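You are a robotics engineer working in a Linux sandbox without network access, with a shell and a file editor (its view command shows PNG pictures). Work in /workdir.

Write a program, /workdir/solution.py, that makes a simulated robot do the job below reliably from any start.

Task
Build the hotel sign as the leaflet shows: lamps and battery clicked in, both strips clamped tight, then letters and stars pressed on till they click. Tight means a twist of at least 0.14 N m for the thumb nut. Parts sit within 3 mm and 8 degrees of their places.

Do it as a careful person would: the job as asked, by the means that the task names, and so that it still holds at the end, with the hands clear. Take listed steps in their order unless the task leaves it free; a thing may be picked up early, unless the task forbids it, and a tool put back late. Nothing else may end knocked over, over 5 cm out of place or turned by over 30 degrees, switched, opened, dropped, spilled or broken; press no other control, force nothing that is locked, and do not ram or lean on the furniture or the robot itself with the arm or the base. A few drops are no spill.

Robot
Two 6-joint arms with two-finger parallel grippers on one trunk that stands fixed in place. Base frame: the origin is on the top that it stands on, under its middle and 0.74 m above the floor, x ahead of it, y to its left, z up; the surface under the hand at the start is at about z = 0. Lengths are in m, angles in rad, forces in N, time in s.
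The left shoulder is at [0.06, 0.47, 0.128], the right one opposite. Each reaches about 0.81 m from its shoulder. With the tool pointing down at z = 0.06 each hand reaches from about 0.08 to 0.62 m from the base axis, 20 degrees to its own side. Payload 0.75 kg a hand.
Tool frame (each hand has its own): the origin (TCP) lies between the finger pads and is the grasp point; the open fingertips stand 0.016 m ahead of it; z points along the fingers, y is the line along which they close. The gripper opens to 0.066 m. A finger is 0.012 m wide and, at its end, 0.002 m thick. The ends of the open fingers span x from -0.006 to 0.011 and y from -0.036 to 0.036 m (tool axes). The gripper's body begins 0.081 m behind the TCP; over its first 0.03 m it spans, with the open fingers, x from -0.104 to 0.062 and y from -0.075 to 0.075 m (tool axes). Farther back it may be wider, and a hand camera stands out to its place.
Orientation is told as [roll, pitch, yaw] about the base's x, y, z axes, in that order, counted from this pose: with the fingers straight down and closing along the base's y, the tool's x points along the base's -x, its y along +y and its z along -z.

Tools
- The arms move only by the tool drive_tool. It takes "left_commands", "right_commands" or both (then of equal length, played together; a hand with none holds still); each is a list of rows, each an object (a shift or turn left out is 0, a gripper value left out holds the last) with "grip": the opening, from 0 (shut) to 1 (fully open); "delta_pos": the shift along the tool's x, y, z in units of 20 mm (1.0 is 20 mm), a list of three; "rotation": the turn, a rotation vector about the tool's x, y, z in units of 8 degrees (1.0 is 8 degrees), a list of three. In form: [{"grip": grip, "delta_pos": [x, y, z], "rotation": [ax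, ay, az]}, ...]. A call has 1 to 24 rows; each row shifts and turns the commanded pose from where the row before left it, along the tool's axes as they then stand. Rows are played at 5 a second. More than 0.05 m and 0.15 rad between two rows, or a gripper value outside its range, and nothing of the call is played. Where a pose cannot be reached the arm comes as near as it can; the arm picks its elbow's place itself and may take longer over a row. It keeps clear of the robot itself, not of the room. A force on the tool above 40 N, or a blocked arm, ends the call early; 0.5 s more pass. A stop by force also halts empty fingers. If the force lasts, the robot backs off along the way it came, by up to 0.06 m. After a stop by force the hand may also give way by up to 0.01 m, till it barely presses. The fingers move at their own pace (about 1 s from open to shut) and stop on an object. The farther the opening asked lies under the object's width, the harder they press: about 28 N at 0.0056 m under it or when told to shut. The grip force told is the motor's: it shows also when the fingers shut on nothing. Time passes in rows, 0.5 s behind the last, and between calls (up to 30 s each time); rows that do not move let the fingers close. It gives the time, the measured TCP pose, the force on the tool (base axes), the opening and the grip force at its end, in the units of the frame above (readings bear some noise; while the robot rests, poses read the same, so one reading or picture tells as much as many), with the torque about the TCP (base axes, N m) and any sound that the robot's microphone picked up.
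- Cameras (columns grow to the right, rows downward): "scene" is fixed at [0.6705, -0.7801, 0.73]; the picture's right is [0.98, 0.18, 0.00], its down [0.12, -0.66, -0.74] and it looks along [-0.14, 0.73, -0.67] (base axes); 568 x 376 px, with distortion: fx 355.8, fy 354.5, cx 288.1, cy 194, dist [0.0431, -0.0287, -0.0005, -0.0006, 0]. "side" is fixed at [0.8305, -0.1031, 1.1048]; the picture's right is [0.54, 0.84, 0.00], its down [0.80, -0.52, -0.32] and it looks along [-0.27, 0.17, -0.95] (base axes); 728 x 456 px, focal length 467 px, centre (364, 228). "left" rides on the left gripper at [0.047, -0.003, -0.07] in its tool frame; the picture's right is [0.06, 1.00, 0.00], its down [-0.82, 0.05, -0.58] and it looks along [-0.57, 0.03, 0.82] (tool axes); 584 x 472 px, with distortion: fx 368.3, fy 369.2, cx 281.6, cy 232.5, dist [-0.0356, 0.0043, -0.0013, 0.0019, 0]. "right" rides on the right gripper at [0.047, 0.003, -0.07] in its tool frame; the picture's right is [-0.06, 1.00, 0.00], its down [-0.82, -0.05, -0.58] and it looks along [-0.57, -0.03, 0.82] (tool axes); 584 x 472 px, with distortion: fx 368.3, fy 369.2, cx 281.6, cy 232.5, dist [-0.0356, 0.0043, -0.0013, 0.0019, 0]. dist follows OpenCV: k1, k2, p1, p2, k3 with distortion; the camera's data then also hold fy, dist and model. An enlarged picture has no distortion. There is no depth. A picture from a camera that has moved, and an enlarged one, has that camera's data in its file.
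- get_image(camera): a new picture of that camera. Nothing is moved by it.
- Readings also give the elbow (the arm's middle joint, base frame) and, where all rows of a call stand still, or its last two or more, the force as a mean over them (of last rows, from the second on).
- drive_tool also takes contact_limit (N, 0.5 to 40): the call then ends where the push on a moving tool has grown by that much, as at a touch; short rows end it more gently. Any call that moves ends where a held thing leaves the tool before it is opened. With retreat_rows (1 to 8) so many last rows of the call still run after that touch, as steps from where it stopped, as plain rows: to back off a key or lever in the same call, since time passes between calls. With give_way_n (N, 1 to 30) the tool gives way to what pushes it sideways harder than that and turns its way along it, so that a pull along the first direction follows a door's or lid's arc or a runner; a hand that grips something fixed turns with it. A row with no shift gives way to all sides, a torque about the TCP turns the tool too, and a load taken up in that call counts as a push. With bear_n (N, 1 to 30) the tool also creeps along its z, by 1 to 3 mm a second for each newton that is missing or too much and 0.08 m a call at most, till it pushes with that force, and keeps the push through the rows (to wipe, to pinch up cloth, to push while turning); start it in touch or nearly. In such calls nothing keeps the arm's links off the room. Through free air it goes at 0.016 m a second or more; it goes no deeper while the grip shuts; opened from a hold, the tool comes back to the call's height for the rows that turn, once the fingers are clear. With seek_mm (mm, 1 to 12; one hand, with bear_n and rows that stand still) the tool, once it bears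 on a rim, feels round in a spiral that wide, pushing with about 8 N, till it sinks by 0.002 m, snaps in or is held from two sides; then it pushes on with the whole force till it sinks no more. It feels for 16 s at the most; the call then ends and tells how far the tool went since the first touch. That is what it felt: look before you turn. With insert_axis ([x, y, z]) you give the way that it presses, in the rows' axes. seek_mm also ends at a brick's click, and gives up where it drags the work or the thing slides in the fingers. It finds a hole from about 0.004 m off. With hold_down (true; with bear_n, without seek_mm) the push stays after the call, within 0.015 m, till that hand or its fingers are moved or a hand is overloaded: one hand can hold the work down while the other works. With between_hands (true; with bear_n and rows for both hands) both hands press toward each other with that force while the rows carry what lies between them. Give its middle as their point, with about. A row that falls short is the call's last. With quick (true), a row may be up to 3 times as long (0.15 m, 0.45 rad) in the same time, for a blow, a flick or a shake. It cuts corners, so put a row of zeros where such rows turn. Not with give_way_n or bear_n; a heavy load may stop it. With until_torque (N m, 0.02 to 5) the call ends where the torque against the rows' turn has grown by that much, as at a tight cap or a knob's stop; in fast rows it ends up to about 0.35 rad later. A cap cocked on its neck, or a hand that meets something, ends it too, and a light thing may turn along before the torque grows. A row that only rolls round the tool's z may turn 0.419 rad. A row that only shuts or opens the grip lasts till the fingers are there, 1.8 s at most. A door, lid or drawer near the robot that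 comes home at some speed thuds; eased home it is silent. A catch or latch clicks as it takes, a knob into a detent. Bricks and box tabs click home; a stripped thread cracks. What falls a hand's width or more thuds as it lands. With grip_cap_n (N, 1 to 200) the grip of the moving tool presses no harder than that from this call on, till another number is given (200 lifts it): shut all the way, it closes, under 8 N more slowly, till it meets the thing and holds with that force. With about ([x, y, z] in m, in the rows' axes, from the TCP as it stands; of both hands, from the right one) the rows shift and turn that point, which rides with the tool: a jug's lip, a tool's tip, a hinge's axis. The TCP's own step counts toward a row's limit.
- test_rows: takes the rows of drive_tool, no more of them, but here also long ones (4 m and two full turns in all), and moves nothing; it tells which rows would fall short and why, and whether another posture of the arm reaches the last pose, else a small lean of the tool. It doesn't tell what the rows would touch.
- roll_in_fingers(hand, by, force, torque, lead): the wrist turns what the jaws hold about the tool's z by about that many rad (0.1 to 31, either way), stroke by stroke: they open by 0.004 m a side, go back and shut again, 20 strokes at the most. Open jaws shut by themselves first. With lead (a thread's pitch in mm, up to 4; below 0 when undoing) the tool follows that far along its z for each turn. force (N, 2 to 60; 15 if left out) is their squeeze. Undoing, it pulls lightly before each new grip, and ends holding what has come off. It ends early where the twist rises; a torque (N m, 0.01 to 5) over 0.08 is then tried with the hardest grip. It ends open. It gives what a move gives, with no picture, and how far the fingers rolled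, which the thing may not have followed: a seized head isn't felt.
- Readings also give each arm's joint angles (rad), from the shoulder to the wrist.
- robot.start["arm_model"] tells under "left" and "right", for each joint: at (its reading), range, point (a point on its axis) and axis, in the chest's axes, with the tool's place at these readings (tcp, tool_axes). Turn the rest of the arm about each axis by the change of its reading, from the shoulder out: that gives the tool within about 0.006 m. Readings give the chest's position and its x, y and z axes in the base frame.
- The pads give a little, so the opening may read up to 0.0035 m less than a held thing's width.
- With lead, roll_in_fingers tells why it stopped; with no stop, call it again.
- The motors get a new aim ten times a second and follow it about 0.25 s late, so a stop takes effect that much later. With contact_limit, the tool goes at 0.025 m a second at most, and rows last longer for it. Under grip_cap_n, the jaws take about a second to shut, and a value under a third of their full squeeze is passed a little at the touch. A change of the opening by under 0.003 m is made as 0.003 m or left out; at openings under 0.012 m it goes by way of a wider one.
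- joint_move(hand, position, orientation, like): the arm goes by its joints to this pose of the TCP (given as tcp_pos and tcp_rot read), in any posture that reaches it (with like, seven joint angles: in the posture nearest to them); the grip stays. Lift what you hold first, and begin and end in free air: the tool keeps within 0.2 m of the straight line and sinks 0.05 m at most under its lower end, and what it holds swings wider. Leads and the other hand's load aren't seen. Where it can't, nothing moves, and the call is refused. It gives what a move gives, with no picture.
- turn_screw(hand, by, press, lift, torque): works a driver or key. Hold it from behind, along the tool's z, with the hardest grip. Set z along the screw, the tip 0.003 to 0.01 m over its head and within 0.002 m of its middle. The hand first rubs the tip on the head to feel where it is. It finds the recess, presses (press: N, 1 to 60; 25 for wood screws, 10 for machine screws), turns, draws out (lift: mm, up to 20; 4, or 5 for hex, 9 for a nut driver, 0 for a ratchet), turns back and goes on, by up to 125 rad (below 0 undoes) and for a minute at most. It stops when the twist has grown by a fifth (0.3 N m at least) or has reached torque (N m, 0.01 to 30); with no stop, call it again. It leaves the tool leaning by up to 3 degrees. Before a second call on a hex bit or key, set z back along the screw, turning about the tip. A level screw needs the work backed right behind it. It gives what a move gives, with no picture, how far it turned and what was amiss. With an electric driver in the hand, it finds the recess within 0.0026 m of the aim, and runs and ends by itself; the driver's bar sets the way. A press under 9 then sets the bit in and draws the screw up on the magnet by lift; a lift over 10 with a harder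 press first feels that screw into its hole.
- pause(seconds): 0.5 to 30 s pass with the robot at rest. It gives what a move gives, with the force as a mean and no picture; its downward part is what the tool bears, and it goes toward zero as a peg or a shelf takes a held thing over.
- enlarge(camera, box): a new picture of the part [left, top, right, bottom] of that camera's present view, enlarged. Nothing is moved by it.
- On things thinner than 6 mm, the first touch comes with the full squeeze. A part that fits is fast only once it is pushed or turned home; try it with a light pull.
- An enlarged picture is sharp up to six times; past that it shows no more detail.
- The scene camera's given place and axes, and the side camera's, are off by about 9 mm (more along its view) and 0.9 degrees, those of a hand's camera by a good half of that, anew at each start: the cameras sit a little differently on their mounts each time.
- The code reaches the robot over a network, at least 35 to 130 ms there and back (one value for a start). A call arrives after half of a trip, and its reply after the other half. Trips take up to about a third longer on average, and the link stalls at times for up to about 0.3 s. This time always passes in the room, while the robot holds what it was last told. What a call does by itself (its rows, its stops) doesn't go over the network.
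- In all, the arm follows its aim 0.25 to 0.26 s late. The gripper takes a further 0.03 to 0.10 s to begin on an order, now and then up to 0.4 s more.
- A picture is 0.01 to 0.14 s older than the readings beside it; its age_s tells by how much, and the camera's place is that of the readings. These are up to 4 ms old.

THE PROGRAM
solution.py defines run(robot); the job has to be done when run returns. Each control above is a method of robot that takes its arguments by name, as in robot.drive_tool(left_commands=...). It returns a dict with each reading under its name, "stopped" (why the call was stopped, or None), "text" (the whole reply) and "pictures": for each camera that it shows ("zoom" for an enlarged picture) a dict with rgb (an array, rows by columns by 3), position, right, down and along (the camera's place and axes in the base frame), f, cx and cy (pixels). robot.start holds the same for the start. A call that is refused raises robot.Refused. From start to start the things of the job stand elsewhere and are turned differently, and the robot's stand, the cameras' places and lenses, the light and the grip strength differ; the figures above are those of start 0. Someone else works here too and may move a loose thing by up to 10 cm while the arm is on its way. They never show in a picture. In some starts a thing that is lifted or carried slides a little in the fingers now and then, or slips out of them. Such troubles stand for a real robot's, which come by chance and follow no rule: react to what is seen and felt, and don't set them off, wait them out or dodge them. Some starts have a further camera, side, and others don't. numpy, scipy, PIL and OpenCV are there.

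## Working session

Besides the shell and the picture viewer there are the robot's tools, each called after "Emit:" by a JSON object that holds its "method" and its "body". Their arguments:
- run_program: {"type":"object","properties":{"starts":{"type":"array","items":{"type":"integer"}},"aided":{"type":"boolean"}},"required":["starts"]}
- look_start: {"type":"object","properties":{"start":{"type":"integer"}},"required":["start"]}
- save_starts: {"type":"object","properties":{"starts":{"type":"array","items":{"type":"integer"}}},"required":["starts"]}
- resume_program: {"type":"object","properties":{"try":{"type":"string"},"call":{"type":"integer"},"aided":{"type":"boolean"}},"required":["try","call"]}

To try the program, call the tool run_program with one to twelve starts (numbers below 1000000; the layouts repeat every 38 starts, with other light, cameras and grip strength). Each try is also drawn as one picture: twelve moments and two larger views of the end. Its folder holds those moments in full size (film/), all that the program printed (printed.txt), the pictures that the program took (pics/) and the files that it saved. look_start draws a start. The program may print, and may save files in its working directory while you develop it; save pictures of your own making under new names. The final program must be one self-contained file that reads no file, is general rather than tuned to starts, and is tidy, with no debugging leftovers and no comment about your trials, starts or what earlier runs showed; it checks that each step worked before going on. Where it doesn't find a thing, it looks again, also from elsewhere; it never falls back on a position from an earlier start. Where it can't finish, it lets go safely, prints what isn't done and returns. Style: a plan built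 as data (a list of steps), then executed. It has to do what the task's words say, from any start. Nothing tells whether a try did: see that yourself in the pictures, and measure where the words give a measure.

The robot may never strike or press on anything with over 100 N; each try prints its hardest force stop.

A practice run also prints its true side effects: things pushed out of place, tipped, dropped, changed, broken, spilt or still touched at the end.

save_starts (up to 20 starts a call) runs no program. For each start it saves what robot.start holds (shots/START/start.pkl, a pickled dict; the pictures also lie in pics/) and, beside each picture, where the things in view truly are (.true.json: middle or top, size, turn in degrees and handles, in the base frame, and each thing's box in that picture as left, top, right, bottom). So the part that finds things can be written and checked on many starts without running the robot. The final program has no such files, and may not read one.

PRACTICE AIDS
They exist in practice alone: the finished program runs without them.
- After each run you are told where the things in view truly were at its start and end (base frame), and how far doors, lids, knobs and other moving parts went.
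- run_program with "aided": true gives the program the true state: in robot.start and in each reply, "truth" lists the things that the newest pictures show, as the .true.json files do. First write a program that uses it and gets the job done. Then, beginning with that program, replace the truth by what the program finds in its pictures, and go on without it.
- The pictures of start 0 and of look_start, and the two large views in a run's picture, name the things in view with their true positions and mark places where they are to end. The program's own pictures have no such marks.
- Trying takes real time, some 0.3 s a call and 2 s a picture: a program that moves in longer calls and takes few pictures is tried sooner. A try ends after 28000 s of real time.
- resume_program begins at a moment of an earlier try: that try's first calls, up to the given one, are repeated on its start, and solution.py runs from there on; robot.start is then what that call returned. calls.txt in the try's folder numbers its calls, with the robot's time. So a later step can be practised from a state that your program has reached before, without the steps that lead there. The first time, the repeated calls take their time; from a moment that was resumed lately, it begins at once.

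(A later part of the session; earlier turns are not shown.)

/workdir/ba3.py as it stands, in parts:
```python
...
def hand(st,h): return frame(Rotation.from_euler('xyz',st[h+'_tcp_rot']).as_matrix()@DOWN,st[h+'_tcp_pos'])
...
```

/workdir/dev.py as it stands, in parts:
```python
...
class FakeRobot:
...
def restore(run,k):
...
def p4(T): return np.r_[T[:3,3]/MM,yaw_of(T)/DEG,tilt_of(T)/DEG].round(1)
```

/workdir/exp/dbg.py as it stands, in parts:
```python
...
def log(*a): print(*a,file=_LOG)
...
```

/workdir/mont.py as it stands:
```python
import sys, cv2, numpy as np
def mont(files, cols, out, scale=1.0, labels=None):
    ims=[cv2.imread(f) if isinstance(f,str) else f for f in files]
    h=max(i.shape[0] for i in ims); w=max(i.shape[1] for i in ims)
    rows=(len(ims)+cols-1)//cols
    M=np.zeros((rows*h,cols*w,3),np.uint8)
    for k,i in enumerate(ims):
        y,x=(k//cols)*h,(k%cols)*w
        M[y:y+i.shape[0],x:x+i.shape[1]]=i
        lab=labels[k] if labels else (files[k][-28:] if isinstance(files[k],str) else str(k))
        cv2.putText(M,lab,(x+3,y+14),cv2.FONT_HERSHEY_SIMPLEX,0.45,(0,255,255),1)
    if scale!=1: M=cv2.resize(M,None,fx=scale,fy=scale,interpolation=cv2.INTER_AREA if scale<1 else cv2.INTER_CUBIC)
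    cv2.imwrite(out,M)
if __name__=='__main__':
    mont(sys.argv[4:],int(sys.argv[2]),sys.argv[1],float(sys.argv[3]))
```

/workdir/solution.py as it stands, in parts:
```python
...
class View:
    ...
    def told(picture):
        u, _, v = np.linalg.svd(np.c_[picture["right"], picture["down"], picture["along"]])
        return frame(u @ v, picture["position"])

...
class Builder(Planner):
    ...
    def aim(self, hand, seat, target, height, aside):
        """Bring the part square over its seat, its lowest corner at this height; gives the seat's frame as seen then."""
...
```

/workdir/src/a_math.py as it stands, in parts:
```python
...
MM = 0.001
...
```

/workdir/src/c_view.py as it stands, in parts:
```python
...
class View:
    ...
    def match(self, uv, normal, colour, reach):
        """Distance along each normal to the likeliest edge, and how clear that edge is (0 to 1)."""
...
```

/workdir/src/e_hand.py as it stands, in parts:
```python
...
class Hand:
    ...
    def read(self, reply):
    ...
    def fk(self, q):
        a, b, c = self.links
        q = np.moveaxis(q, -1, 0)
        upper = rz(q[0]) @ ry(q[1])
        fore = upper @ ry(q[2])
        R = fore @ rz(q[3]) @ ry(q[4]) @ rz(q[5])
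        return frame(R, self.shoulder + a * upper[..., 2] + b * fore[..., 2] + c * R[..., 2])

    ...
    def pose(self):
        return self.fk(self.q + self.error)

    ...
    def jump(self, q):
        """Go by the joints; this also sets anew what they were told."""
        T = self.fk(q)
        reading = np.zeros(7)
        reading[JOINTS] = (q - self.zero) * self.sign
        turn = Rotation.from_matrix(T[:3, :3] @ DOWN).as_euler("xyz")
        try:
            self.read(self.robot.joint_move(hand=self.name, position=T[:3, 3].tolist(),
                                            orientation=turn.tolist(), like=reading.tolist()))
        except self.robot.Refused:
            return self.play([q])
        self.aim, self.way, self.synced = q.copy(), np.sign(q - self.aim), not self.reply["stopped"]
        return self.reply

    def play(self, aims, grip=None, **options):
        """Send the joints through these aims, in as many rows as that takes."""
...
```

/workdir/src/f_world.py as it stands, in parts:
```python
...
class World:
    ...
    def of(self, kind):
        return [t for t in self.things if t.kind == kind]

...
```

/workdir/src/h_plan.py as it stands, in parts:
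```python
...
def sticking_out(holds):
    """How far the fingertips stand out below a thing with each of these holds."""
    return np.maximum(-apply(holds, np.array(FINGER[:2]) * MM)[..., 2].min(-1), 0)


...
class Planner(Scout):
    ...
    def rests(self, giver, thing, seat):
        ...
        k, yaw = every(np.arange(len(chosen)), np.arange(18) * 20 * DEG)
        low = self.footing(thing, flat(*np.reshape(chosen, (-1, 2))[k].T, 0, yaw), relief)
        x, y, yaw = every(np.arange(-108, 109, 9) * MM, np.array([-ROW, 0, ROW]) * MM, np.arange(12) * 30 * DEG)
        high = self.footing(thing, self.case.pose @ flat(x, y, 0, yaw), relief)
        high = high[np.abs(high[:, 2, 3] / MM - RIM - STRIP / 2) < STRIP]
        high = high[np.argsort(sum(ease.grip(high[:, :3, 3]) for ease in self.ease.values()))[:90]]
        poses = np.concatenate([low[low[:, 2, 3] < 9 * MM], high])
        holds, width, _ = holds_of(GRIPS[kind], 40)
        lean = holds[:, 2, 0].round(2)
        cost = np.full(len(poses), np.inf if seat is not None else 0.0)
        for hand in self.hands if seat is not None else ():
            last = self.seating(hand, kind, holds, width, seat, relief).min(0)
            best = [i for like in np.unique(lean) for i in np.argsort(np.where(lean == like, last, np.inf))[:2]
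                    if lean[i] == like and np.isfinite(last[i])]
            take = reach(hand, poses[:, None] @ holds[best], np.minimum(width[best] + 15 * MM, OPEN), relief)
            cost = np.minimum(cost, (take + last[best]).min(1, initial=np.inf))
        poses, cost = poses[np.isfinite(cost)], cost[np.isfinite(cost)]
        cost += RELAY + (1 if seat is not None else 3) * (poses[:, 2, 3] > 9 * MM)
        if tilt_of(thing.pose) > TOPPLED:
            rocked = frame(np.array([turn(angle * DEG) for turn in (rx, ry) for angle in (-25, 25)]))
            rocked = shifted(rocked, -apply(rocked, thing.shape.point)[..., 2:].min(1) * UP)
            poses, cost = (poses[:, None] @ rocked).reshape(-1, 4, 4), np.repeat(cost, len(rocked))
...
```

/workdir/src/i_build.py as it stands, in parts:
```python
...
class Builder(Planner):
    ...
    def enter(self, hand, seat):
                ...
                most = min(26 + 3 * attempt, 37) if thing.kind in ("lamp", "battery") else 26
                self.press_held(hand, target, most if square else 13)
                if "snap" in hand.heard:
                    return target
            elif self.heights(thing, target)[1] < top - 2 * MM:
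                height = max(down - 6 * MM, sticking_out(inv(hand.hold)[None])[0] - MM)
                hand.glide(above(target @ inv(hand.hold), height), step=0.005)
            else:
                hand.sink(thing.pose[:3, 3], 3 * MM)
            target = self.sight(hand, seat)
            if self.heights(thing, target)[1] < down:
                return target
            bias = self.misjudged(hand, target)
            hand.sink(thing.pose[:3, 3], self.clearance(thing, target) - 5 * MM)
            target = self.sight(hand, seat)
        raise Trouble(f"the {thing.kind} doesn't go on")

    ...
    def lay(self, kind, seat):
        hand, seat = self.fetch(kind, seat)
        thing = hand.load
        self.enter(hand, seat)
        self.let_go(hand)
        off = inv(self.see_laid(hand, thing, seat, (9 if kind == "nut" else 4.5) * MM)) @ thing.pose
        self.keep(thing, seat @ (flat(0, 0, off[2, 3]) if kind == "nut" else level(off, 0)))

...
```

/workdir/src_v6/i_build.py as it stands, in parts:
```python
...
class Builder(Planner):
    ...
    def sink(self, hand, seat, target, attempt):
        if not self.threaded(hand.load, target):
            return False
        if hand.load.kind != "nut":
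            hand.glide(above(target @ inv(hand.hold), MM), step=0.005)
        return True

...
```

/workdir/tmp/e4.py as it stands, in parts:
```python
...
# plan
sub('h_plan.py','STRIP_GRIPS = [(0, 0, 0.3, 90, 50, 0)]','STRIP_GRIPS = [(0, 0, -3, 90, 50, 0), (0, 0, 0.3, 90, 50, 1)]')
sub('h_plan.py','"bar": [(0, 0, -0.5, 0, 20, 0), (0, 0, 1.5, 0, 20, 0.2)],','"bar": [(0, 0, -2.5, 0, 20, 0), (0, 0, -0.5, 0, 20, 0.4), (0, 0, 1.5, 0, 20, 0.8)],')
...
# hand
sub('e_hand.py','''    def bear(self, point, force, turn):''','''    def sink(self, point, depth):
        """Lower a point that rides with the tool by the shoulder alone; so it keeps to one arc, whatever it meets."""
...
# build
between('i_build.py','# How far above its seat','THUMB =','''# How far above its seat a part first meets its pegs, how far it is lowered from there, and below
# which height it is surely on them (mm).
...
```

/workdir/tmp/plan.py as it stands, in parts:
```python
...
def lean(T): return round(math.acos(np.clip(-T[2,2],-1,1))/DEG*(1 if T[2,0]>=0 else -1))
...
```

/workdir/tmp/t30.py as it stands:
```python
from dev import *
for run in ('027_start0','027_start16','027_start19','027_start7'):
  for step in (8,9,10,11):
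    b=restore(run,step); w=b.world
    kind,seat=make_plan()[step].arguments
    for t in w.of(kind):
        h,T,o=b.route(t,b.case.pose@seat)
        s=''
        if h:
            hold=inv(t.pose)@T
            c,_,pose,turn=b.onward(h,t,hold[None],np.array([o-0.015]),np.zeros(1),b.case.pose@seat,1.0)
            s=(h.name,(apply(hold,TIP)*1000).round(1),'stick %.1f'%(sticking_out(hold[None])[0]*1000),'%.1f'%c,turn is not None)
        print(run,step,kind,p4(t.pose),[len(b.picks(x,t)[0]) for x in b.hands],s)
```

```bash
cd /workdir && export PYTHONPATH=$PYTHONPATH:. && python3 - <<'EOF'
from tmp.ed import *
sub('h_plan.py','''        lean = holds[:, 2, 0].round(2)
''','''        sort = holds[:, 2, 0].round(2) + 3 * (sticking_out(holds) > 0)
''')
sub('h_plan.py','''            best = [i for like in np.unique(lean) for i in np.argsort(np.where(lean == like, last, np.inf))[:2]
                    if lean[i] == like and np.isfinite(last[i])]''','''            best = [i for like in np.unique(sort) for i in np.argsort(np.where(sort == like, last, np.inf))[:2]
                    if sort[i] == like and np.isfinite(last[i])]''')
EOF
python3 tmp/t30.py | grep -v strip;  timeout 500 python3 tmp/plan.py 027_start0 027_start7 027_start16 026_start1 026_start2 026_start3 026_start30 | grep "battery"
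```

```text
027_start0 10 bar [ 464.4 -282.1   17.6   90.6    0.3] [0, 156] ('right', array([ 0. , -1.3, -1. ]), 'stick 2.9', '6.9', False)
027_start0 10 bar [ 464.9 -228.    16.8   90.6    0.6] [0, 138] ('right', array([-0. , -1.3, -1. ]), 'stick 2.9', '6.9', False)
027_start0 11 bar [ 464.9 -228.    16.8   90.6    0.6] [0, 138] ('right', array([ 0. ,  0. , -2.5]), 'stick 2.5', '0.0', True)
027_start16 10 bar [ 460.4 -276.1   17.3   89.8    0.5] [0, 133] ('right', array([-0. ,  0.5, -1.9]), 'stick 2.7', '0.0', True)
027_start16 10 bar [ 395.4 -325.3   11.9  100.5   15.2] [0, 39] ('right', array([0. , 0.5, 0.1]), 'stick 0.7', '0.0', True)
027_start16 11 bar [ 395.4 -325.3   11.9  100.5   15.2] [0, 39] ('right', array([-0. ,  1.3,  1. ]), 'stick 0.9', '4.9', False)
027_start19 10 bar [ 457.8 -275.2   16.6   89.8    0.5] [0, 180] ('right', array([ 0. , -0. , -2.5]), 'stick 2.5', '0.0', True)
027_start19 10 bar [ 456.9 -224.4   11.4   90.2   11.7] [0, 104] ('right', array([-0. , -0. , -2.5]), 'stick 2.5', '0.0', True)
027_start19 11 bar [ 456.9 -224.4   11.4   90.2   11.7] [0, 95] ('right', array([ 0. ,  0.5, -1.9]), 'stick 2.7', '4.1', False)
027_start7 10 bar [ 426.8 -282.    19.2   90.8    0.4] [0, 124] ('right', array([ 0. ,  0.5, -1.9]), 'stick 2.7', '0.0', True)
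027_start7 10 bar [ 455.4 -223.4   16.7   89.5    0.6] [0, 128] ('right', array([-0. , -0. , -2.5]), 'stick 2.5', '0.0', True)
027_start7 11 bar [ 455.4 -223.4   16.7   89.5    0.6] [0, 128] ('right', array([-0. ,  0.9,  2.5]), 'stick 0.0', '5.3', False)
    battery r16=0.8; letterS r15=0.2; starS r28=0.6; bar r0>c r33>c l-15=0.3; bar r-1=0.0; nut r28>c l22=0.4; spin l29/0.0; nut r22=0.4; spin r29/0.0; 
    battery r21>c l-15> l0=0.3; letterS r-15>c l22=0.5; starS r21=0.4; bar r8=0.0; bar r-22>c l0=0.0; nut r15=0.2; spin r29/0.0; nut r28>c l-8=0.1; spin l29/0.0; 
    battery r-22>c l-8> l-8=1.5; letterS r22=1.3; starS r8=0.1; bar r8=0.0; bar r16>c l-15=0.3; nut r8=0.0; spin r29/0.0; nut r28>c l8=0.0; spin l29/0.0; 
    battery r16=0.5; letterS r0=0.0; starS r-15=0.7; bar r15>c l0=0.0; bar r13=0.0; nut r37=1.2; spin l29/0.0; nut r28=0.6; spin r29/0.0; 
    battery r23=1.0; letterS r22=0.4; starS r0> r28=1.3; bar r-20>c l-22=1.2; bar r-5=0.0; nut r-15>c l22=0.4; spin l29/0.0; nut r15=0.2; spin r29/0.0; 
    battery r-1=0.3; letterS r0=0.0; starS r0=0.0; bar r15>c l8=0.2; bar r0=0.0; nut r22=0.4; spin l29/0.0; nut r8=0.0; spin r29/0.0; 
    battery r8=0.3; letterS r-15=0.4; starS r-1=0.0; bar r33=2.0; bar r0=0.0; nut r28=0.7; spin l0/inf; nut r22=0.4; spin r23/0.5; 
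```

```bash
cd /workdir && export PYTHONPATH=$PYTHONPATH:. && python3 - <<'EOF'
from tmp.ed import *
sub('i_build.py','''            else:
                hand.sink(thing.pose[:3, 3], 3 * MM)
''','')
sub('i_build.py','(9 if kind == "nut" else 4.5)','(8 if kind == "nut" else 4.5)')
EOF
grep -n -B14 -A8 "stopped on its way" runs/027_start15/log.txt | cut -c1-260; grep -c "stopped on its way" runs/02[5-7]*/log.txt
```

```text
1295-  route O [434 -63  22  19   0] ('right', 'lean', 15, 'open', 55, 'tip', [1, 0, 6], 'elbow 1.12')
1296-     l jump #1164 t 1326.6 tip [372.1 448.3 222. ] dq [ 808 -800  477  405  929 2757] lag [  4 -30   3   1   4   7] F [ 8.5 -2.1  2.8] Mz 0.03 w 49.0 0.1  
1297-     r jump #1165 t 1329.0 tip [422.1 -69.7 109.7] dq [  820   624  -450  -143  -391 -2299] lag [  3  -4 -15  -5  -4  -3] F [ -7.4 -10.6  -1.4] Mz -0.03 w 31.9 0.0  
1298-     r grip #1166 t 1330.6 tip [422.7 -69.  110.5] dq [ 0  0 -2  0 -2  0] lag [  3  -4 -13  -5  -2  -3] F [0.4 0.4 0.6] Mz -0.03 w 66.1 0.0  
1299-  thing 0.87 [434.  -62.   28.5  18.6   0.5] change [ 0.6  0.9  6.5  0.2  0.4 -0.4] v465
1300-     r glide #1168 t 1331.8 tip [433.9 -61.7  61.5] dq [ -9  96   2  -2 -84   2] lag [ -4  -2 -15  -3  -1   2] F [-5.9 -6.7  0.5] Mz -0.04 w 66.1 0.1  
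1301-  thing 0.79 [433.5 -62.5  27.3  18.3   0.3] change [-0.7 -0.3 -1.2  0.  -0.7 -0.3] v466
1302-     r grip #1170 t 1332.9 tip [434.9 -62.2  60.5] dq [-2  2  0  0 -2  0] lag [ -2  -4 -15  -3   1   2] F [-5.9 -6.2  0.5] Mz -0.01 w 55.1 0.1  
1303-     r glide #1171 t 1333.8 tip [433.5 -61.3  31.8] dq [  6  26  57 -17 -89  26] lag [-1 -6  3 -1 -4  4] F [2.1 1.6 3.9] Mz 0.0 w 55.1 0.0  
1304-     r grip #1172 t 1335.3 tip [433.3 -61.4  30.7] dq [ 0  0  4  0 -5  2] lag [-1 -6 -1 -1  1  2] F [1.7 1.5 6.2] Mz -0.01 w 39.1 32.6  
1305-     r glide #1173 t 1336.5 tip [427.8 -63.7  72.5] dq [  7 -59 -44   5 110  -7] lag [ -1 -46 -18   6   4 -12] F [-0.7 -1.6 -5.8] Mz 0.01 w 39.1 32.4  
1306-  load 0.71 K [ 3.5 -0.  18. ] v467
1307-  onward 0.3 ([391, -48, 27, 109, 0], 'SEAT', 'lean', 14, 'elbow 1.08') tip [-0.1 -0.   2.6] firm [0.1]
1308-     r jump #1175 t 1339.1 tip [408.  -68.2 132. ] dq [  40  311 -768  -30  792 1632] lag [-141 -337  653  415 -569 2869] F [3.6 4.3 4.2] Mz 0.01 w 39.1 32.7 stopped (right hand): the arm was blocked (upper arm on something outside); the commanded pose is
1309:!!! TROUBLE in enter the arm was stopped on its way v468
1310-  onward 1.6 ([363, -157, 0, 180, 0], 'REST', 'lean', 14, 'elbow 1.30') tip [-0.1 -0.   2.6] firm [0.1]
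1311-     r jump #1176 t 1341.1 tip [ 373.4 -157.    70.6] dq [-229 -344  829  341 -401 1551] lag [ -3 -45   4   5  -3   5] F [10.9  9.2  0. ] Mz 0.07 w 39.1 32.5  [('the right upper arm leant on something, up to 32 N', ''), ('hardest press of base, trunk or a
1312-     r glide #1177 t 1342.3 tip [ 362.7 -157.5   15.1] dq [  11   28  148   14 -194  -17] lag [ 3 -2  0  1 -2  2] F [2.1 1.6 3.5] Mz 0.04 w 39.1 32.3  [('hardest press of base, trunk or arm so far', '45 N')]
1313-     r glide #1178 t 1343.8 tip [ 362.9 -156.7    2.7] dq [  1  23   6   1 -26  -2] lag [ 2 -3  7  0 -8  3] F [ 5.7  4.1 12.3] Mz 0.07 w 39.1 33.1  [('hardest press of base, trunk or arm so far', '45 N')]
1314-     r grip #1179 t 1345.6 tip [ 362.8 -157.     2.5] dq [-1  0  1  2  0  0] lag [ 3 -3  6 -2 -8  3] F [2.3 1.8 0.9] Mz 0.04 w 55.1 0.0  [('hardest press of base, trunk or arm so far', '45 N')]
1315-     r glide #1180 t 1347.0 tip [ 372.2 -157.3   74.2] dq [ -11  -69 -139  -14  208   21] lag [ -5 -45 -14   3   6   4] F [-1.4  0.2 -5.1] Mz 0.0 w 55.1 0.2  [('hardest press of base, trunk or arm so far', '45 N')]
1316-     r jump #1181 t 1348.1 tip [ 368.4 -112.9  141.6] dq [ 136    2 -251 -124  150 -345] lag [  3 -26 -20  -2   8  -9] F [-4.3 -5.2 -4.7] Mz -0.01 w 55.1 0.1  [('hardest press of base, trunk or arm so far', '45 N')]
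1317-     r grip #1182 t 1349.3 tip [ 369.1 -112.9  143.6] dq [ 0  0 -7 -2  5 -4] lag [  3 -26 -13   0   3  -5] F [-4.9 -5.9 -4.7] Mz -0.02 w 66.1 0.0  [('hardest press of base, trunk or arm so far', '45 N')]
runs/025_start1/log.txt:0
runs/025_start22/log.txt:0
runs/025_start3/log.txt:0
runs/025_start37/log.txt:0
runs/025_start5/log.txt:0
runs/025_start8/log.txt:0
runs/026_start0/log.txt:0
runs/026_start1/log.txt:0
runs/026_start2/log.txt:0
runs/026_start3/log.txt:0
runs/026_start30/log.txt:0
runs/026_start8/log.txt:0
runs/027_start0/log.txt:0
runs/027_start15/log.txt:1
runs/027_start16/log.txt:0
runs/027_start19/log.txt:0
runs/027_start7/log.txt:0
runs/027_start8/log.txt:0
```

```bash
cd /workdir && sed -n 1308p runs/027_start15/log.txt | cut -c200-900; sed -n 1172,1178p runs/027_start15/calls.txt | cut -c1-700; grep -l "leant on" runs/*/log.txt; grep -h "blocked" runs/02[1-7]*/log.txt | cut -c1-330 | head -20
```

```text
 (upper arm on something outside); the commanded pose is now the measured one [('the right upper arm leant on something, up to 43 N', ''), ('hardest press of base, trunk or arm so far', '45 N')]
1172 1335.3 s drive_tool
1173 1336.5 s drive_tool
1174 1336.5 s get_image
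1175 1339.1 s joint_move
1176 1341.1 s joint_move
1177 1342.3 s drive_tool
1178 1343.8 s drive_tool
runs/013_start11/log.txt
runs/016_start0/log.txt
runs/016_start24/log.txt
runs/016_start27/log.txt
runs/016_start8/log.txt
runs/019_start3/log.txt
runs/019_start37/log.txt
runs/027_start15/log.txt
     l roll #496 t 578.5 tip [524.8 141.9  33.2] dq [  -14     5    -5    10   -21 -3215] lag [  0 -28  -4   0   0   0] F [ 8.  -5.4 -0.4] Mz -1.12 w 43.2 31.2 stopped in row 11 (left hand): the arm was blocked (hand on something outside); the commanded pose is now the measured one 
     l roll #668 t 717.4 tip [469.6 110.   34.5] dq [    4     3    -3    31   -11 -4201] lag [  0 -24  -4   0   0   0] F [ 5.3 -4.  -3.5] Mz -1.5 w 53.6 24.9 stopped in row 13 (left hand): the arm was blocked (hand on something outside); the commanded pose is now the measured one 
     r jump #1175 t 1339.1 tip [408.  -68.2 132. ] dq [  40  311 -768  -30  792 1632] lag [-141 -337  653  415 -569 2869] F [3.6 4.3 4.2] Mz 0.01 w 39.1 32.7 stopped (right hand): the arm was blocked (upper arm on something outside); the commanded pose is now the measured one [('the right upper arm leant on something, up to 43 N
```

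```bash
cd /workdir && cat > tmp/jumps.py <<'EOF'
import re,glob,numpy as np
rows=[]
for f in sorted(glob.glob('runs/02[1-9]*/log.txt')+glob.glob('runs/0[3-9]*/log.txt')):
    calls=[l.split() for l in open(f.replace('log.txt','calls.txt')) if l[0].isdigit()]
    tm={int(c[0]):float(c[1]) for c in calls}
    last=None
    for l in open(f):
        m=re.match(r'\s+([lr]) (\w+) #(\d+) t ([\d.]+) tip \[(.*?)\] dq \[(.*?)\] lag \[(.*?)\]',l)
        if not m: last=None; continue
        n=int(m[3])
        if m[2]=='jump':
            dq=np.array(m[6].split(),float)/1000
            rows.append((f,n,m[1],float(m[4])-tm.get(n-1,0),dq,last is not None,np.array(m[5].split(),float)))
        last=n
np.set_printoptions(precision=2,suppress=True,linewidth=200)
T=np.array([r[3] for r in rows]); D=np.abs(np.array([r[4] for r in rows])); clean=np.array([r[5] for r in rows])
print(len(rows),clean.sum())
M=D.max(1)
for lo,hi in zip(np.arange(0,6,0.5),np.arange(0.5,6.5,0.5)):
    s=clean&(M>=lo)&(M<hi)
    if s.any(): print(lo,s.sum(),np.percentile(T[s]-M[s]*0,[0,10,50,90,99,100]))
A=np.polyfit(M[clean],T[clean],1); print(A)
ex=T-np.polyval(A,M)
for k in np.argsort(-ex*clean)[:25]: print(rows[k][0],rows[k][1],rows[k][2],'%.1f ex %.1f'%(T[k],ex[k]),rows[k][4],rows[k][6])
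EOF
python3 tmp/jumps.py
```

```text
3818 1084
0.0 265 [0.8 0.9 1.2 1.3 1.4 1.5]
0.5 337 [1.2 1.4 1.6 1.8 1.9 2. ]
1.0 156 [1.5 1.6 1.8 2.1 2.3 2.5]
1.5 98 [1.9 1.9 2.1 2.3 2.4 2.5]
2.0 110 [2.3 2.3 2.5 2.6 2.7 2.8]
2.5 87 [2.6  2.66 2.8  3.   3.1  3.1 ]
3.0 23 [2.9  3.   3.1  3.26 3.4  3.4 ]
3.5 3 [3.5  3.52 3.6  4.24 4.38 4.4 ]
4.0 5 [3.9  3.94 4.   4.06 4.1  4.1 ]
[0.65 1.05]
runs/027_start8/log.txt 190 l 4.4 ex 1.1 [-0.15 -1.    1.71  0.74 -1.39  3.51] [426.3 227.2  86.8]
runs/025_start8/log.txt 186 l 2.5 ex 0.5 [ 0.01  0.91 -1.44  0.05  0.62 -0.31] [475.   16.6 142.2]
runs/027_start7/log.txt 59 r 2.3 ex 0.4 [ 0.46  1.12 -1.27  0.17 -0.18 -0.21] [ 605.4 -120.9   96.3]
runs/023_start5/log.txt 23 l 2.2 ex 0.4 [-0.86  0.95 -1.06  0.14  0.   -1.15] [424.   23.4 118. ]
runs/023_start5/log.txt 98 r 2.1 ex 0.4 [ 0.06  0.28 -0.8   0.46  1.   -1.  ] [ 462.6 -123.   135.5]
runs/025_start37/log.txt 265 r 2.2 ex 0.4 [ 0.24  1.04 -1.16  0.09  0.36  0.55] [ 545.3 -295.4  100.6]
runs/021_start5/log.txt 300 r 2.1 ex 0.4 [ 0.39  1.01 -1.02  0.34 -0.46 -0.41] [ 627.  -120.9   97.5]
runs/027_start0/log.txt 161 l 2.3 ex 0.4 [ 0.28  1.31 -1.33 -0.3   0.26  0.82] [528.7  27.2  86.5]
runs/021_start1/log.txt 87 r 2.2 ex 0.4 [ 0.13  0.44 -1.01  0.32  1.2  -0.72] [383.1 -94.7 143.9]
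runs/025_start3/log.txt 23 l 2.1 ex 0.4 [-1.03  0.95 -1.05  0.07 -0.15 -0.54] [348.6 -62.5 115. ]
runs/027_start16/log.txt 666 l 2.2 ex 0.4 [-0.49  1.03 -1.2  -0.05 -0.09 -0.02] [576.1 131.1 114.7]
runs/021_start3/log.txt 499 r 1.9 ex 0.4 [-0.05  0.02 -0.37  0.13  0.75  0.62] [ 450.8 -116.8  150.1]
runs/026_start0/log.txt 188 l 2.3 ex 0.4 [ 0.22  1.33 -1.37 -0.29  0.3   0.74] [531.3  26.9  90.6]
runs/027_start8/log.txt 75 l 2.0 ex 0.4 [-0.06  0.39 -0.91 -0.22  0.7   0.8 ] [387.1  39.5 147.9]
runs/025_start37/log.txt 238 l 2.2 ex 0.3 [-0.82  1.05 -1.19 -0.12  0.21 -1.22] [384.1  20.6  97.1]
runs/026_start0/log.txt 398 l 2.2 ex 0.3 [-0.71  1.05 -1.23 -0.24  0.06  0.9 ] [447.8  22.7 117. ]
runs/027_start7/log.txt 353 r 2.4 ex 0.3 [ 0.99  0.89 -1.38 -0.3   0.58 -1.53] [361.7 -61.1 128.3]
runs/025_start8/log.txt 234 r 1.9 ex 0.3 [ 0.78  0.68 -0.62  0.02 -0.15  0.04] [402.8 -78.6 122.2]
runs/026_start8/log.txt 23 l 2.1 ex 0.3 [-0.89  0.95 -1.08  0.16 -0.08 -0.92] [426.8  -1.5 123.8]
runs/026_start2/log.txt 316 r 3.4 ex 0.3 [ 0.2  -0.21  0.31  1.26 -0.67 -3.08] [447.4 -66.7 149.9]
runs/026_start1/log.txt 1106 r 2.2 ex 0.3 [ 0.78  1.06 -1.25  0.12  0.26  1.17] [402.5 -38.7 108.8]
runs/025_start8/log.txt 23 l 2.1 ex 0.3 [-0.89  0.96 -1.09  0.16 -0.08 -0.92] [427.7  -3.4 125.4]
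runs/025_start1/log.txt 264 r 2.5 ex 0.3 [ 1.06  0.94 -1.48 -0.37  0.69 -1.71] [350.  -73.5 141.7]
runs/026_start8/log.txt 379 l 2.1 ex 0.3 [-0.71  0.98 -1.1  -0.24  0.02  0.96] [437.5  25.5 112.6]
runs/026_start2/log.txt 55 r 2.1 ex 0.3 [ 0.29  1.08 -1.1   0.53 -0.44 -0.68] [ 651.6 -138.8   97.9]
```

```bash
cd /workdir && export PYTHONPATH=$PYTHONPATH:. && cat > tmp/t31.py <<'EOF'
from dev import *
import re
for run,step,upto in (('027_start15',18,1175),('027_start8',None,190)):
    L=open(f'runs/{run}/log.txt').read().split('\n')
    # integrate dq from the step's saved state
    k=max(int(m[1]) for m in (re.match(r'STEP (\d+) .* call (\d+)',l) for l in L) if m and int(m[2])<upto)
    b=restore(run,k); q={h.name[0]:h.q.copy() for h in b.hands}; c0=[int(m[2]) for m in (re.match(r'STEP (\d+) .* call (\d+)',l) for l in L) if m and int(m[1])==k][0]
    for l in L:
        m=re.match(r'\s+([lr]) (\w+) #(\d+) t ([\d.]+) tip \[(.*?)\] dq \[(.*?)\] lag \[(.*?)\]',l)
        if m and c0<int(m[3])<=upto:
            before=q[m[1]].copy(); q[m[1]]+=np.array(m[6].split(),float)/1000
            if int(m[3])==upto: print(run,before,q[m[1]],q[m[1]]+np.array(m[7].split(),float)/1000)
    h=b.right; print(h.zero,h.sign)
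m=FakeRobot(15).start['arm_model']['right']; print(np.array(m['range']))
print([p4(t.pose) for t in restore('027_start15',18).world.of('leaflet')])
EOF
python3 tmp/t31.py
```

```text
027_start15 [ 0.89  0.74  1.09 -0.19  1.11 -2.51] [ 0.93  1.05  0.32 -0.22  1.9  -0.88] [0.79 0.71 0.98 0.2  1.33 1.99]
[ 0.   0.2 -0.2 -0.  -0.   0. ] [1. 1. 1. 1. 1. 1.]
027_start8 [-0.75  1.33  0.17  0.28  2.17 -2.21] [-0.9   0.33  1.88  1.02  0.78  1.3 ] [-0.9   0.29  1.88  1.02  0.78  1.3 ]
[ 0.    0.2  -0.19 -0.   -0.    0.  ] [1. 1. 1. 1. 1. 1.]
[[-3.05  3.05]
 [-1.82  1.22]
 [ 0.    0.  ]
 [ 0.03  3.11]
 [-3.05  3.05]
 [-1.83  2.2 ]
 [-3.05  3.05]]
[array([ 311.6, -122.5,    3.9,   94.2,   59.8])]
```

```bash
cd /workdir && export PYTHONPATH=$PYTHONPATH:. && python3 - <<'EOF'
from tmp.ed import *
sub('e_hand.py','''        """Go by the joints; this also sets anew what they were told."""
        T = self.fk(q)
''','''        """Go by the joints; this also sets anew what they were told. Left to itself, the arm may take
        a roundabout way when the wrist has far to roll, so then it is led."""
        if abs(q[5] - self.aim[5]) > 2.8 and self.play([q])["stopped"]:
            return self.reply
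        T, way = self.fk(q), np.where(q == self.aim, self.way, np.sign(q - self.aim))
''')
sub('e_hand.py','self.aim, self.way, self.synced = q.copy(), np.sign(q - self.aim), not self.reply["stopped"]','self.aim, self.way, self.synced = q.copy(), way, not self.reply["stopped"]')
EOF
./mk.sh exp/none.py && python3 -c "import ast;ast.parse(open('solution.py').read())" && python3 -m pyflakes solution.py 2>/dev/null | head
```

```text
(no output)
```

Emit:
{"method": "run_program", "body": {"starts": [8,15,16,4,6,9]}}

```text
start 8: the program ran to its end; ended at 2500 s after 1984 calls; force stops 16, the hardest at 45 N; side effects: none; picture: runs/028_start8/film.png
truly, at the start (base frame, m): light box case middle [0.533, -0.023, 0.024], turned -106.0 degrees; letter strip middle [0.53, -0.343, 0.022], turned 180.0 degrees; star strip middle [0.53, -0.425, 0.022], turned 180.0 degrees; clamp bar middle [0.46, -0.279, 0.02], turned 90.0 degrees; clamp bar middle [0.46, -0.227, 0.02], turned 90.0 degrees; lamp module middle [0.489, 0.155, 0.009], turned 0.0 degrees; lamp module middle [0.365, 0.42, 0.01], turned -148.0 degrees; lamp module middle [0.451, 0.381, 0.013], turned 119.0 degrees; lamp module middle [0.389, 0.364, 0.013], turned 132.0 degrees; battery pack middle [0.562, -0.252, 0.014], turned 120.0 degrees; thumb nut middle [0.65, -0.28, 0.013], turned 90.0 degrees; thumb nut middle [0.613, -0.29, 0.013], turned 11.0 degrees; h-shaped letter middle [0.63, 0.293, 0.013], turned -35.0 degrees; o-shaped letter middle [0.598, 0.167, 0.013], turned -173.0 degrees; t-shaped letter middle [0.624, 0.354, 0.013], turned -76.0 degrees; e-shaped letter middle [0.52, 0.248, 0.013], turned -171.0 degrees
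truly, at the end (base frame, m): light box case middle [0.414, 0.016, 0.024], turned -89.0 degrees; letter strip middle [0.379, 0.016, 0.028], turned -89.0 degrees; star strip middle [0.45, 0.016, 0.028], turned -89.0 degrees; clamp bar middle [0.413, 0.146, 0.031], turned -89.0 degrees; clamp bar middle [0.416, -0.115, 0.031], turned -89.0 degrees; lamp module middle [0.448, 0.046, 0.013], turned -89.0 degrees; lamp module middle [0.38, -0.061, 0.013], turned -90.0 degrees; lamp module middle [0.379, 0.015, 0.013], turned 91.0 degrees; lamp module middle [0.378, 0.091, 0.013], turned -89.0 degrees; battery pack middle [0.449, -0.046, 0.014], turned 91.0 degrees; thumb nut middle [0.415, -0.115, 0.042], turned -22.0 degrees; thumb nut middle [0.413, 0.147, 0.042], turned 114.0 degrees; h-shaped letter middle [0.378, 0.108, 0.034], turned 91.0 degrees; o-shaped letter middle [0.378, 0.062, 0.034], turned 90.0 degrees; t-shaped letter middle [0.379, 0.016, 0.034], turned -90.0 degrees; e-shaped letter middle [0.379, -0.03, 0.034], turned -90.0 degrees
click in a lamp: no way is seen to bring the lamp to its place
click in a lamp: no way is seen to bring the lamp to its place
click in a lamp: no way is seen to bring the lamp to its place
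click in a lamp: no way is seen to bring the lamp to its place
click in a lamp: no way is seen to bring the lamp to its place
click in a lamp: no way is seen to bring the lamp to its place
put on a thumb nut: the nut doesn't go on
press on the O: the O doesn't lie as it seemed to
press on the L: the L hasn't come down on its seat
press on the L: the L hasn't come down on its seat
press on the L: the L hasn't come down on its seat
press on the star: the star doesn't get into a hand that reaches its place
press on the star: the star has slipped out of the fingers
DONE

start 15: the program ran to its end; ended at 1691 s after 1434 calls; force stops 1, the hardest at 40 N; side effects: none; picture: runs/028_start15/film.png
truly, at the start (base frame, m): light box case middle [0.544, -0.182, 0.024], turned 8.0 degrees; letter strip middle [0.53, -0.443, 0.022], turned 180.0 degrees; star strip middle [0.53, -0.525, 0.022], turned 180.0 degrees; clamp bar middle [0.46, -0.379, 0.02], turned 90.0 degrees; clamp bar middle [0.46, -0.327, 0.02], turned 90.0 degrees; lamp module middle [0.554, 0.134, 0.013], turned 83.0 degrees; lamp module middle [0.346, 0.209, 0.007], turned -60.0 degrees; lamp module middle [0.418, 0.254, 0.013], turned 1.0 degrees; lamp module middle [0.478, 0.272, 0.013], turned 119.0 degrees; battery pack middle [0.565, -0.328, 0.014], turned 75.0 degrees; thumb nut middle [0.65, -0.38, 0.013], turned 90.0 degrees; thumb nut middle [0.65, -0.328, 0.013], turned 90.0 degrees; h-shaped letter middle [0.551, 0.21, 0.013], turned 173.0 degrees; o-shaped letter middle [0.61, 0.06, 0.011], turned -146.0 degrees; t-shaped letter middle [0.666, 0.31, 0.013], turned 105.0 degrees; e-shaped letter middle [0.437, 0.189, 0.013], turned 11.0 degrees
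truly, at the end (base frame, m): light box case middle [0.437, -0.087, 0.024], turned -72.0 degrees; letter strip middle [0.404, -0.098, 0.028], turned -72.0 degrees; star strip middle [0.471, -0.076, 0.028], turned -72.0 degrees; clamp bar middle [0.396, 0.037, 0.031], turned 108.0 degrees; clamp bar middle [0.479, -0.211, 0.031], turned 108.0 degrees; lamp module middle [0.461, -0.048, 0.013], turned 108.0 degrees; lamp module middle [0.404, -0.098, 0.013], turned 109.0 degrees; lamp module middle [0.38, -0.026, 0.013], turned -72.0 degrees; lamp module middle [0.428, -0.171, 0.013], turned -71.0 degrees; battery pack middle [0.49, -0.135, 0.014], turned 108.0 degrees; thumb nut middle [0.396, 0.037, 0.042], turned -165.0 degrees; thumb nut middle [0.478, -0.212, 0.042], turned 79.0 degrees; h-shaped letter middle [0.376, -0.011, 0.034], turned -72.0 degrees; o-shaped letter middle [0.39, -0.054, 0.034], turned -72.0 degrees; t-shaped letter middle [0.404, -0.098, 0.034], turned -71.0 degrees; e-shaped letter middle [0.419, -0.142, 0.034], turned -71.0 degrees
click in a lamp: the lamp isn't where it was
put on a thumb nut: the nut doesn't go on
press on the L: the L doesn't go on
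DONE

start 16: the program ran to its end; ended at 1490 s after 1194 calls; force stops 0; side effects: none; picture: runs/028_start16/film.png
truly, at the start (base frame, m): light box case middle [0.516, -0.071, 0.024], turned 146.0 degrees; letter strip middle [0.53, -0.393, 0.022], turned 180.0 degrees; star strip middle [0.53, -0.475, 0.022], turned 180.0 degrees; clamp bar middle [0.394, -0.328, 0.016], turned -81.0 degrees; clamp bar middle [0.46, -0.277, 0.02], turned 90.0 degrees; lamp module middle [0.42, 0.14, 0.013], turned -125.0 degrees; lamp module middle [0.419, 0.276, 0.013], turned 90.0 degrees; lamp module middle [0.354, 0.249, 0.007], turned 23.0 degrees; lamp module middle [0.369, 0.361, 0.01], turned -67.0 degrees; battery pack middle [0.585, -0.305, 0.014], turned 90.0 degrees; thumb nut middle [0.631, -0.331, 0.013], turned 137.0 degrees; thumb nut middle [0.65, -0.278, 0.013], turned 90.0 degrees; h-shaped letter middle [0.583, 0.301, 0.013], turned -88.0 degrees; o-shaped letter middle [0.656, 0.185, 0.013], turned -6.0 degrees; t-shaped letter middle [0.617, 0.375, 0.012], turned 100.0 degrees; e-shaped letter middle [0.572, 0.127, 0.013], turned -111.0 degrees
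truly, at the end (base frame, m): light box case middle [0.449, -0.031, 0.024], turned 99.0 degrees; letter strip middle [0.483, -0.025, 0.028], turned 99.0 degrees; star strip middle [0.415, -0.037, 0.028], turned 99.0 degrees; clamp bar middle [0.428, 0.098, 0.031], turned -81.0 degrees; clamp bar middle [0.469, -0.16, 0.031], turned -81.0 degrees; lamp module middle [0.483, -0.026, 0.013], turned -81.0 degrees; lamp module middle [0.471, 0.049, 0.013], turned -81.0 degrees; lamp module middle [0.418, -0.066, 0.013], turned 99.0 degrees; lamp module middle [0.494, -0.101, 0.013], turned 99.0 degrees; battery pack middle [0.404, 0.025, 0.014], turned 99.0 degrees; thumb nut middle [0.468, -0.161, 0.042], turned -124.0 degrees; thumb nut middle [0.429, 0.098, 0.042], turned 115.0 degrees; h-shaped letter middle [0.497, -0.116, 0.034], turned 99.0 degrees; o-shaped letter middle [0.49, -0.071, 0.034], turned -81.0 degrees; t-shaped letter middle [0.483, -0.025, 0.034], turned 99.0 degrees; e-shaped letter middle [0.476, 0.02, 0.034], turned 99.0 degrees
lay on a clamp bar: the bar lies badly in the fingers
DONE

start 4: the program ran to its end; ended at 1481 s after 1152 calls; force stops 0; side effects: none; picture: runs/028_start4/film.png
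truly, at the start (base frame, m): light box case middle [0.529, -0.056, 0.024], turned 153.0 degrees; letter strip middle [0.536, -0.339, 0.022], turned -179.0 degrees; star strip middle [0.538, -0.421, 0.022], turned -179.0 degrees; clamp bar middle [0.458, -0.267, 0.02], turned 85.0 degrees; clamp bar middle [0.464, -0.224, 0.02], turned 91.0 degrees; lamp module middle [0.417, 0.215, 0.013], turned 90.0 degrees; lamp module middle [0.344, 0.416, 0.007], turned 112.0 degrees; lamp module middle [0.368, 0.305, 0.01], turned -22.0 degrees; lamp module middle [0.428, 0.384, 0.013], turned -147.0 degrees; battery pack middle [0.59, -0.25, 0.014], turned 91.0 degrees; thumb nut middle [0.655, -0.274, 0.013], turned 91.0 degrees; thumb nut middle [0.654, -0.222, 0.013], turned 91.0 degrees; h-shaped letter middle [0.561, 0.302, 0.013], turned 99.0 degrees; o-shaped letter middle [0.624, 0.235, 0.013], turned 128.0 degrees; t-shaped letter middle [0.634, 0.411, 0.013], turned 33.0 degrees; e-shaped letter middle [0.549, 0.172, 0.013], turned 172.0 degrees
truly, at the end (base frame, m): light box case middle [0.393, 0.014, 0.024], turned 98.0 degrees; letter strip middle [0.428, 0.018, 0.028], turned 98.0 degrees; star strip middle [0.359, 0.01, 0.028], turned 98.0 degrees; clamp bar middle [0.411, -0.116, 0.031], turned 97.0 degrees; clamp bar middle [0.375, 0.144, 0.031], turned -82.0 degrees; lamp module middle [0.363, -0.021, 0.013], turned 97.0 degrees; lamp module middle [0.428, 0.019, 0.013], turned 98.0 degrees; lamp module middle [0.439, -0.057, 0.013], turned 98.0 degrees; lamp module middle [0.418, 0.094, 0.013], turned -82.0 degrees; battery pack middle [0.35, 0.071, 0.014], turned -82.0 degrees; thumb nut middle [0.411, -0.116, 0.042], turned 163.0 degrees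; thumb nut middle [0.376, 0.144, 0.042], turned 97.0 degrees; h-shaped letter middle [0.441, -0.073, 0.034], turned -82.0 degrees; o-shaped letter middle [0.434, -0.027, 0.034], turned 98.0 degrees; t-shaped letter middle [0.428, 0.018, 0.034], turned 98.0 degrees; e-shaped letter middle [0.422, 0.064, 0.034], turned 98.0 degrees
press on the O: the O isn't where it was
DONE

start 6: the program ran to its end; ended at 1212 s after 969 calls; force stops 0; side effects: none; picture: runs/028_start6/film.png
truly, at the start (base frame, m): light box case middle [0.561, -0.025, 0.024], turned 97.0 degrees; letter strip middle [0.53, -0.343, 0.022], turned 180.0 degrees; star strip middle [0.53, -0.425, 0.022], turned 180.0 degrees; clamp bar middle [0.433, -0.281, 0.018], turned -81.0 degrees; clamp bar middle [0.46, -0.227, 0.02], turned 90.0 degrees; lamp module middle [0.381, 0.205, 0.011], turned 130.0 degrees; lamp module middle [0.394, 0.327, 0.013], turned -62.0 degrees; lamp module middle [0.438, 0.417, 0.013], turned -73.0 degrees; lamp module middle [0.502, 0.43, 0.011], turned -117.0 degrees; battery pack middle [0.585, -0.255, 0.014], turned 90.0 degrees; thumb nut middle [0.675, -0.28, 0.013], turned 158.0 degrees; thumb nut middle [0.622, -0.271, 0.013], turned 89.0 degrees; h-shaped letter middle [0.571, 0.301, 0.013], turned 92.0 degrees; o-shaped letter middle [0.648, 0.224, 0.013], turned 92.0 degrees; t-shaped letter middle [0.63, 0.404, 0.013], turned 149.0 degrees; e-shaped letter middle [0.553, 0.202, 0.013], turned 115.0 degrees
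truly, at the end (base frame, m): light box case middle [0.408, -0.008, 0.024], turned 87.0 degrees; letter strip middle [0.443, -0.01, 0.028], turned 87.0 degrees; star strip middle [0.373, -0.006, 0.028], turned 87.0 degrees; clamp bar middle [0.4, -0.139, 0.031], turned -93.0 degrees; clamp bar middle [0.415, 0.122, 0.031], turned 87.0 degrees; lamp module middle [0.438, -0.086, 0.013], turned -93.0 degrees; lamp module middle [0.447, 0.066, 0.013], turned -93.0 degrees; lamp module middle [0.371, -0.036, 0.013], turned -93.0 degrees; lamp module middle [0.442, -0.01, 0.013], turned 87.0 degrees; battery pack middle [0.376, 0.055, 0.014], turned 87.0 degrees; thumb nut middle [0.415, 0.122, 0.042], turned -101.0 degrees; thumb nut middle [0.401, -0.139, 0.042], turned 149.0 degrees; h-shaped letter middle [0.438, -0.102, 0.034], turned -93.0 degrees; o-shaped letter middle [0.44, -0.056, 0.034], turned -93.0 degrees; t-shaped letter middle [0.443, -0.01, 0.034], turned 87.0 degrees; e-shaped letter middle [0.445, 0.035, 0.034], turned 87.0 degrees
press on the star: the star can't be made out in the fingers
DONE

start 9: the program ran to its end; ended at 1317 s after 971 calls; force stops 1, the hardest at 44 N; side effects: none; picture: runs/028_start9/film.png
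truly, at the start (base frame, m): light box case middle [0.6, -0.011, 0.024], turned 65.0 degrees; letter strip middle [0.53, -0.343, 0.022], turned 180.0 degrees; star strip middle [0.53, -0.425, 0.022], turned 180.0 degrees; clamp bar middle [0.46, -0.279, 0.02], turned 90.0 degrees; clamp bar middle [0.46, -0.227, 0.02], turned 90.0 degrees; lamp module middle [0.439, 0.172, 0.013], turned -90.0 degrees; lamp module middle [0.381, 0.297, 0.013], turned 74.0 degrees; lamp module middle [0.378, 0.388, 0.012], turned -34.0 degrees; lamp module middle [0.477, 0.398, 0.013], turned 42.0 degrees; battery pack middle [0.567, -0.272, 0.014], turned -167.0 degrees; thumb nut middle [0.65, -0.28, 0.013], turned 90.0 degrees; thumb nut middle [0.65, -0.228, 0.013], turned 90.0 degrees; h-shaped letter middle [0.567, 0.295, 0.013], turned 90.0 degrees; o-shaped letter middle [0.567, 0.194, 0.013], turned 134.0 degrees; t-shaped letter middle [0.612, 0.359, 0.013], turned -171.0 degrees; e-shaped letter middle [0.499, 0.202, 0.013], turned 156.0 degrees
truly, at the end (base frame, m): light box case middle [0.406, -0.015, 0.024], turned 99.0 degrees; letter strip middle [0.441, -0.009, 0.028], turned 99.0 degrees; star strip middle [0.372, -0.02, 0.028], turned 99.0 degrees; clamp bar middle [0.426, -0.144, 0.031], turned 99.0 degrees; clamp bar middle [0.385, 0.115, 0.031], turned 99.0 degrees; lamp module middle [0.376, -0.05, 0.013], turned -81.0 degrees; lamp module middle [0.429, 0.065, 0.013], turned 99.0 degrees; lamp module middle [0.441, -0.01, 0.013], turned 98.0 degrees; lamp module middle [0.453, -0.085, 0.013], turned 99.0 degrees; battery pack middle [0.362, 0.041, 0.014], turned 99.0 degrees; thumb nut middle [0.427, -0.144, 0.042], turned 151.0 degrees; thumb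 nut middle [0.386, 0.114, 0.042], turned 106.0 degrees; h-shaped letter middle [0.455, -0.1, 0.034], turned -81.0 degrees; o-shaped letter middle [0.448, -0.054, 0.034], turned 99.0 degrees; t-shaped letter middle [0.441, -0.009, 0.034], turned 99.0 degrees; e-shaped letter middle [0.433, 0.036, 0.034], turned 99.0 degrees
press on the T: the T hasn't come down on its seat
DONE
```

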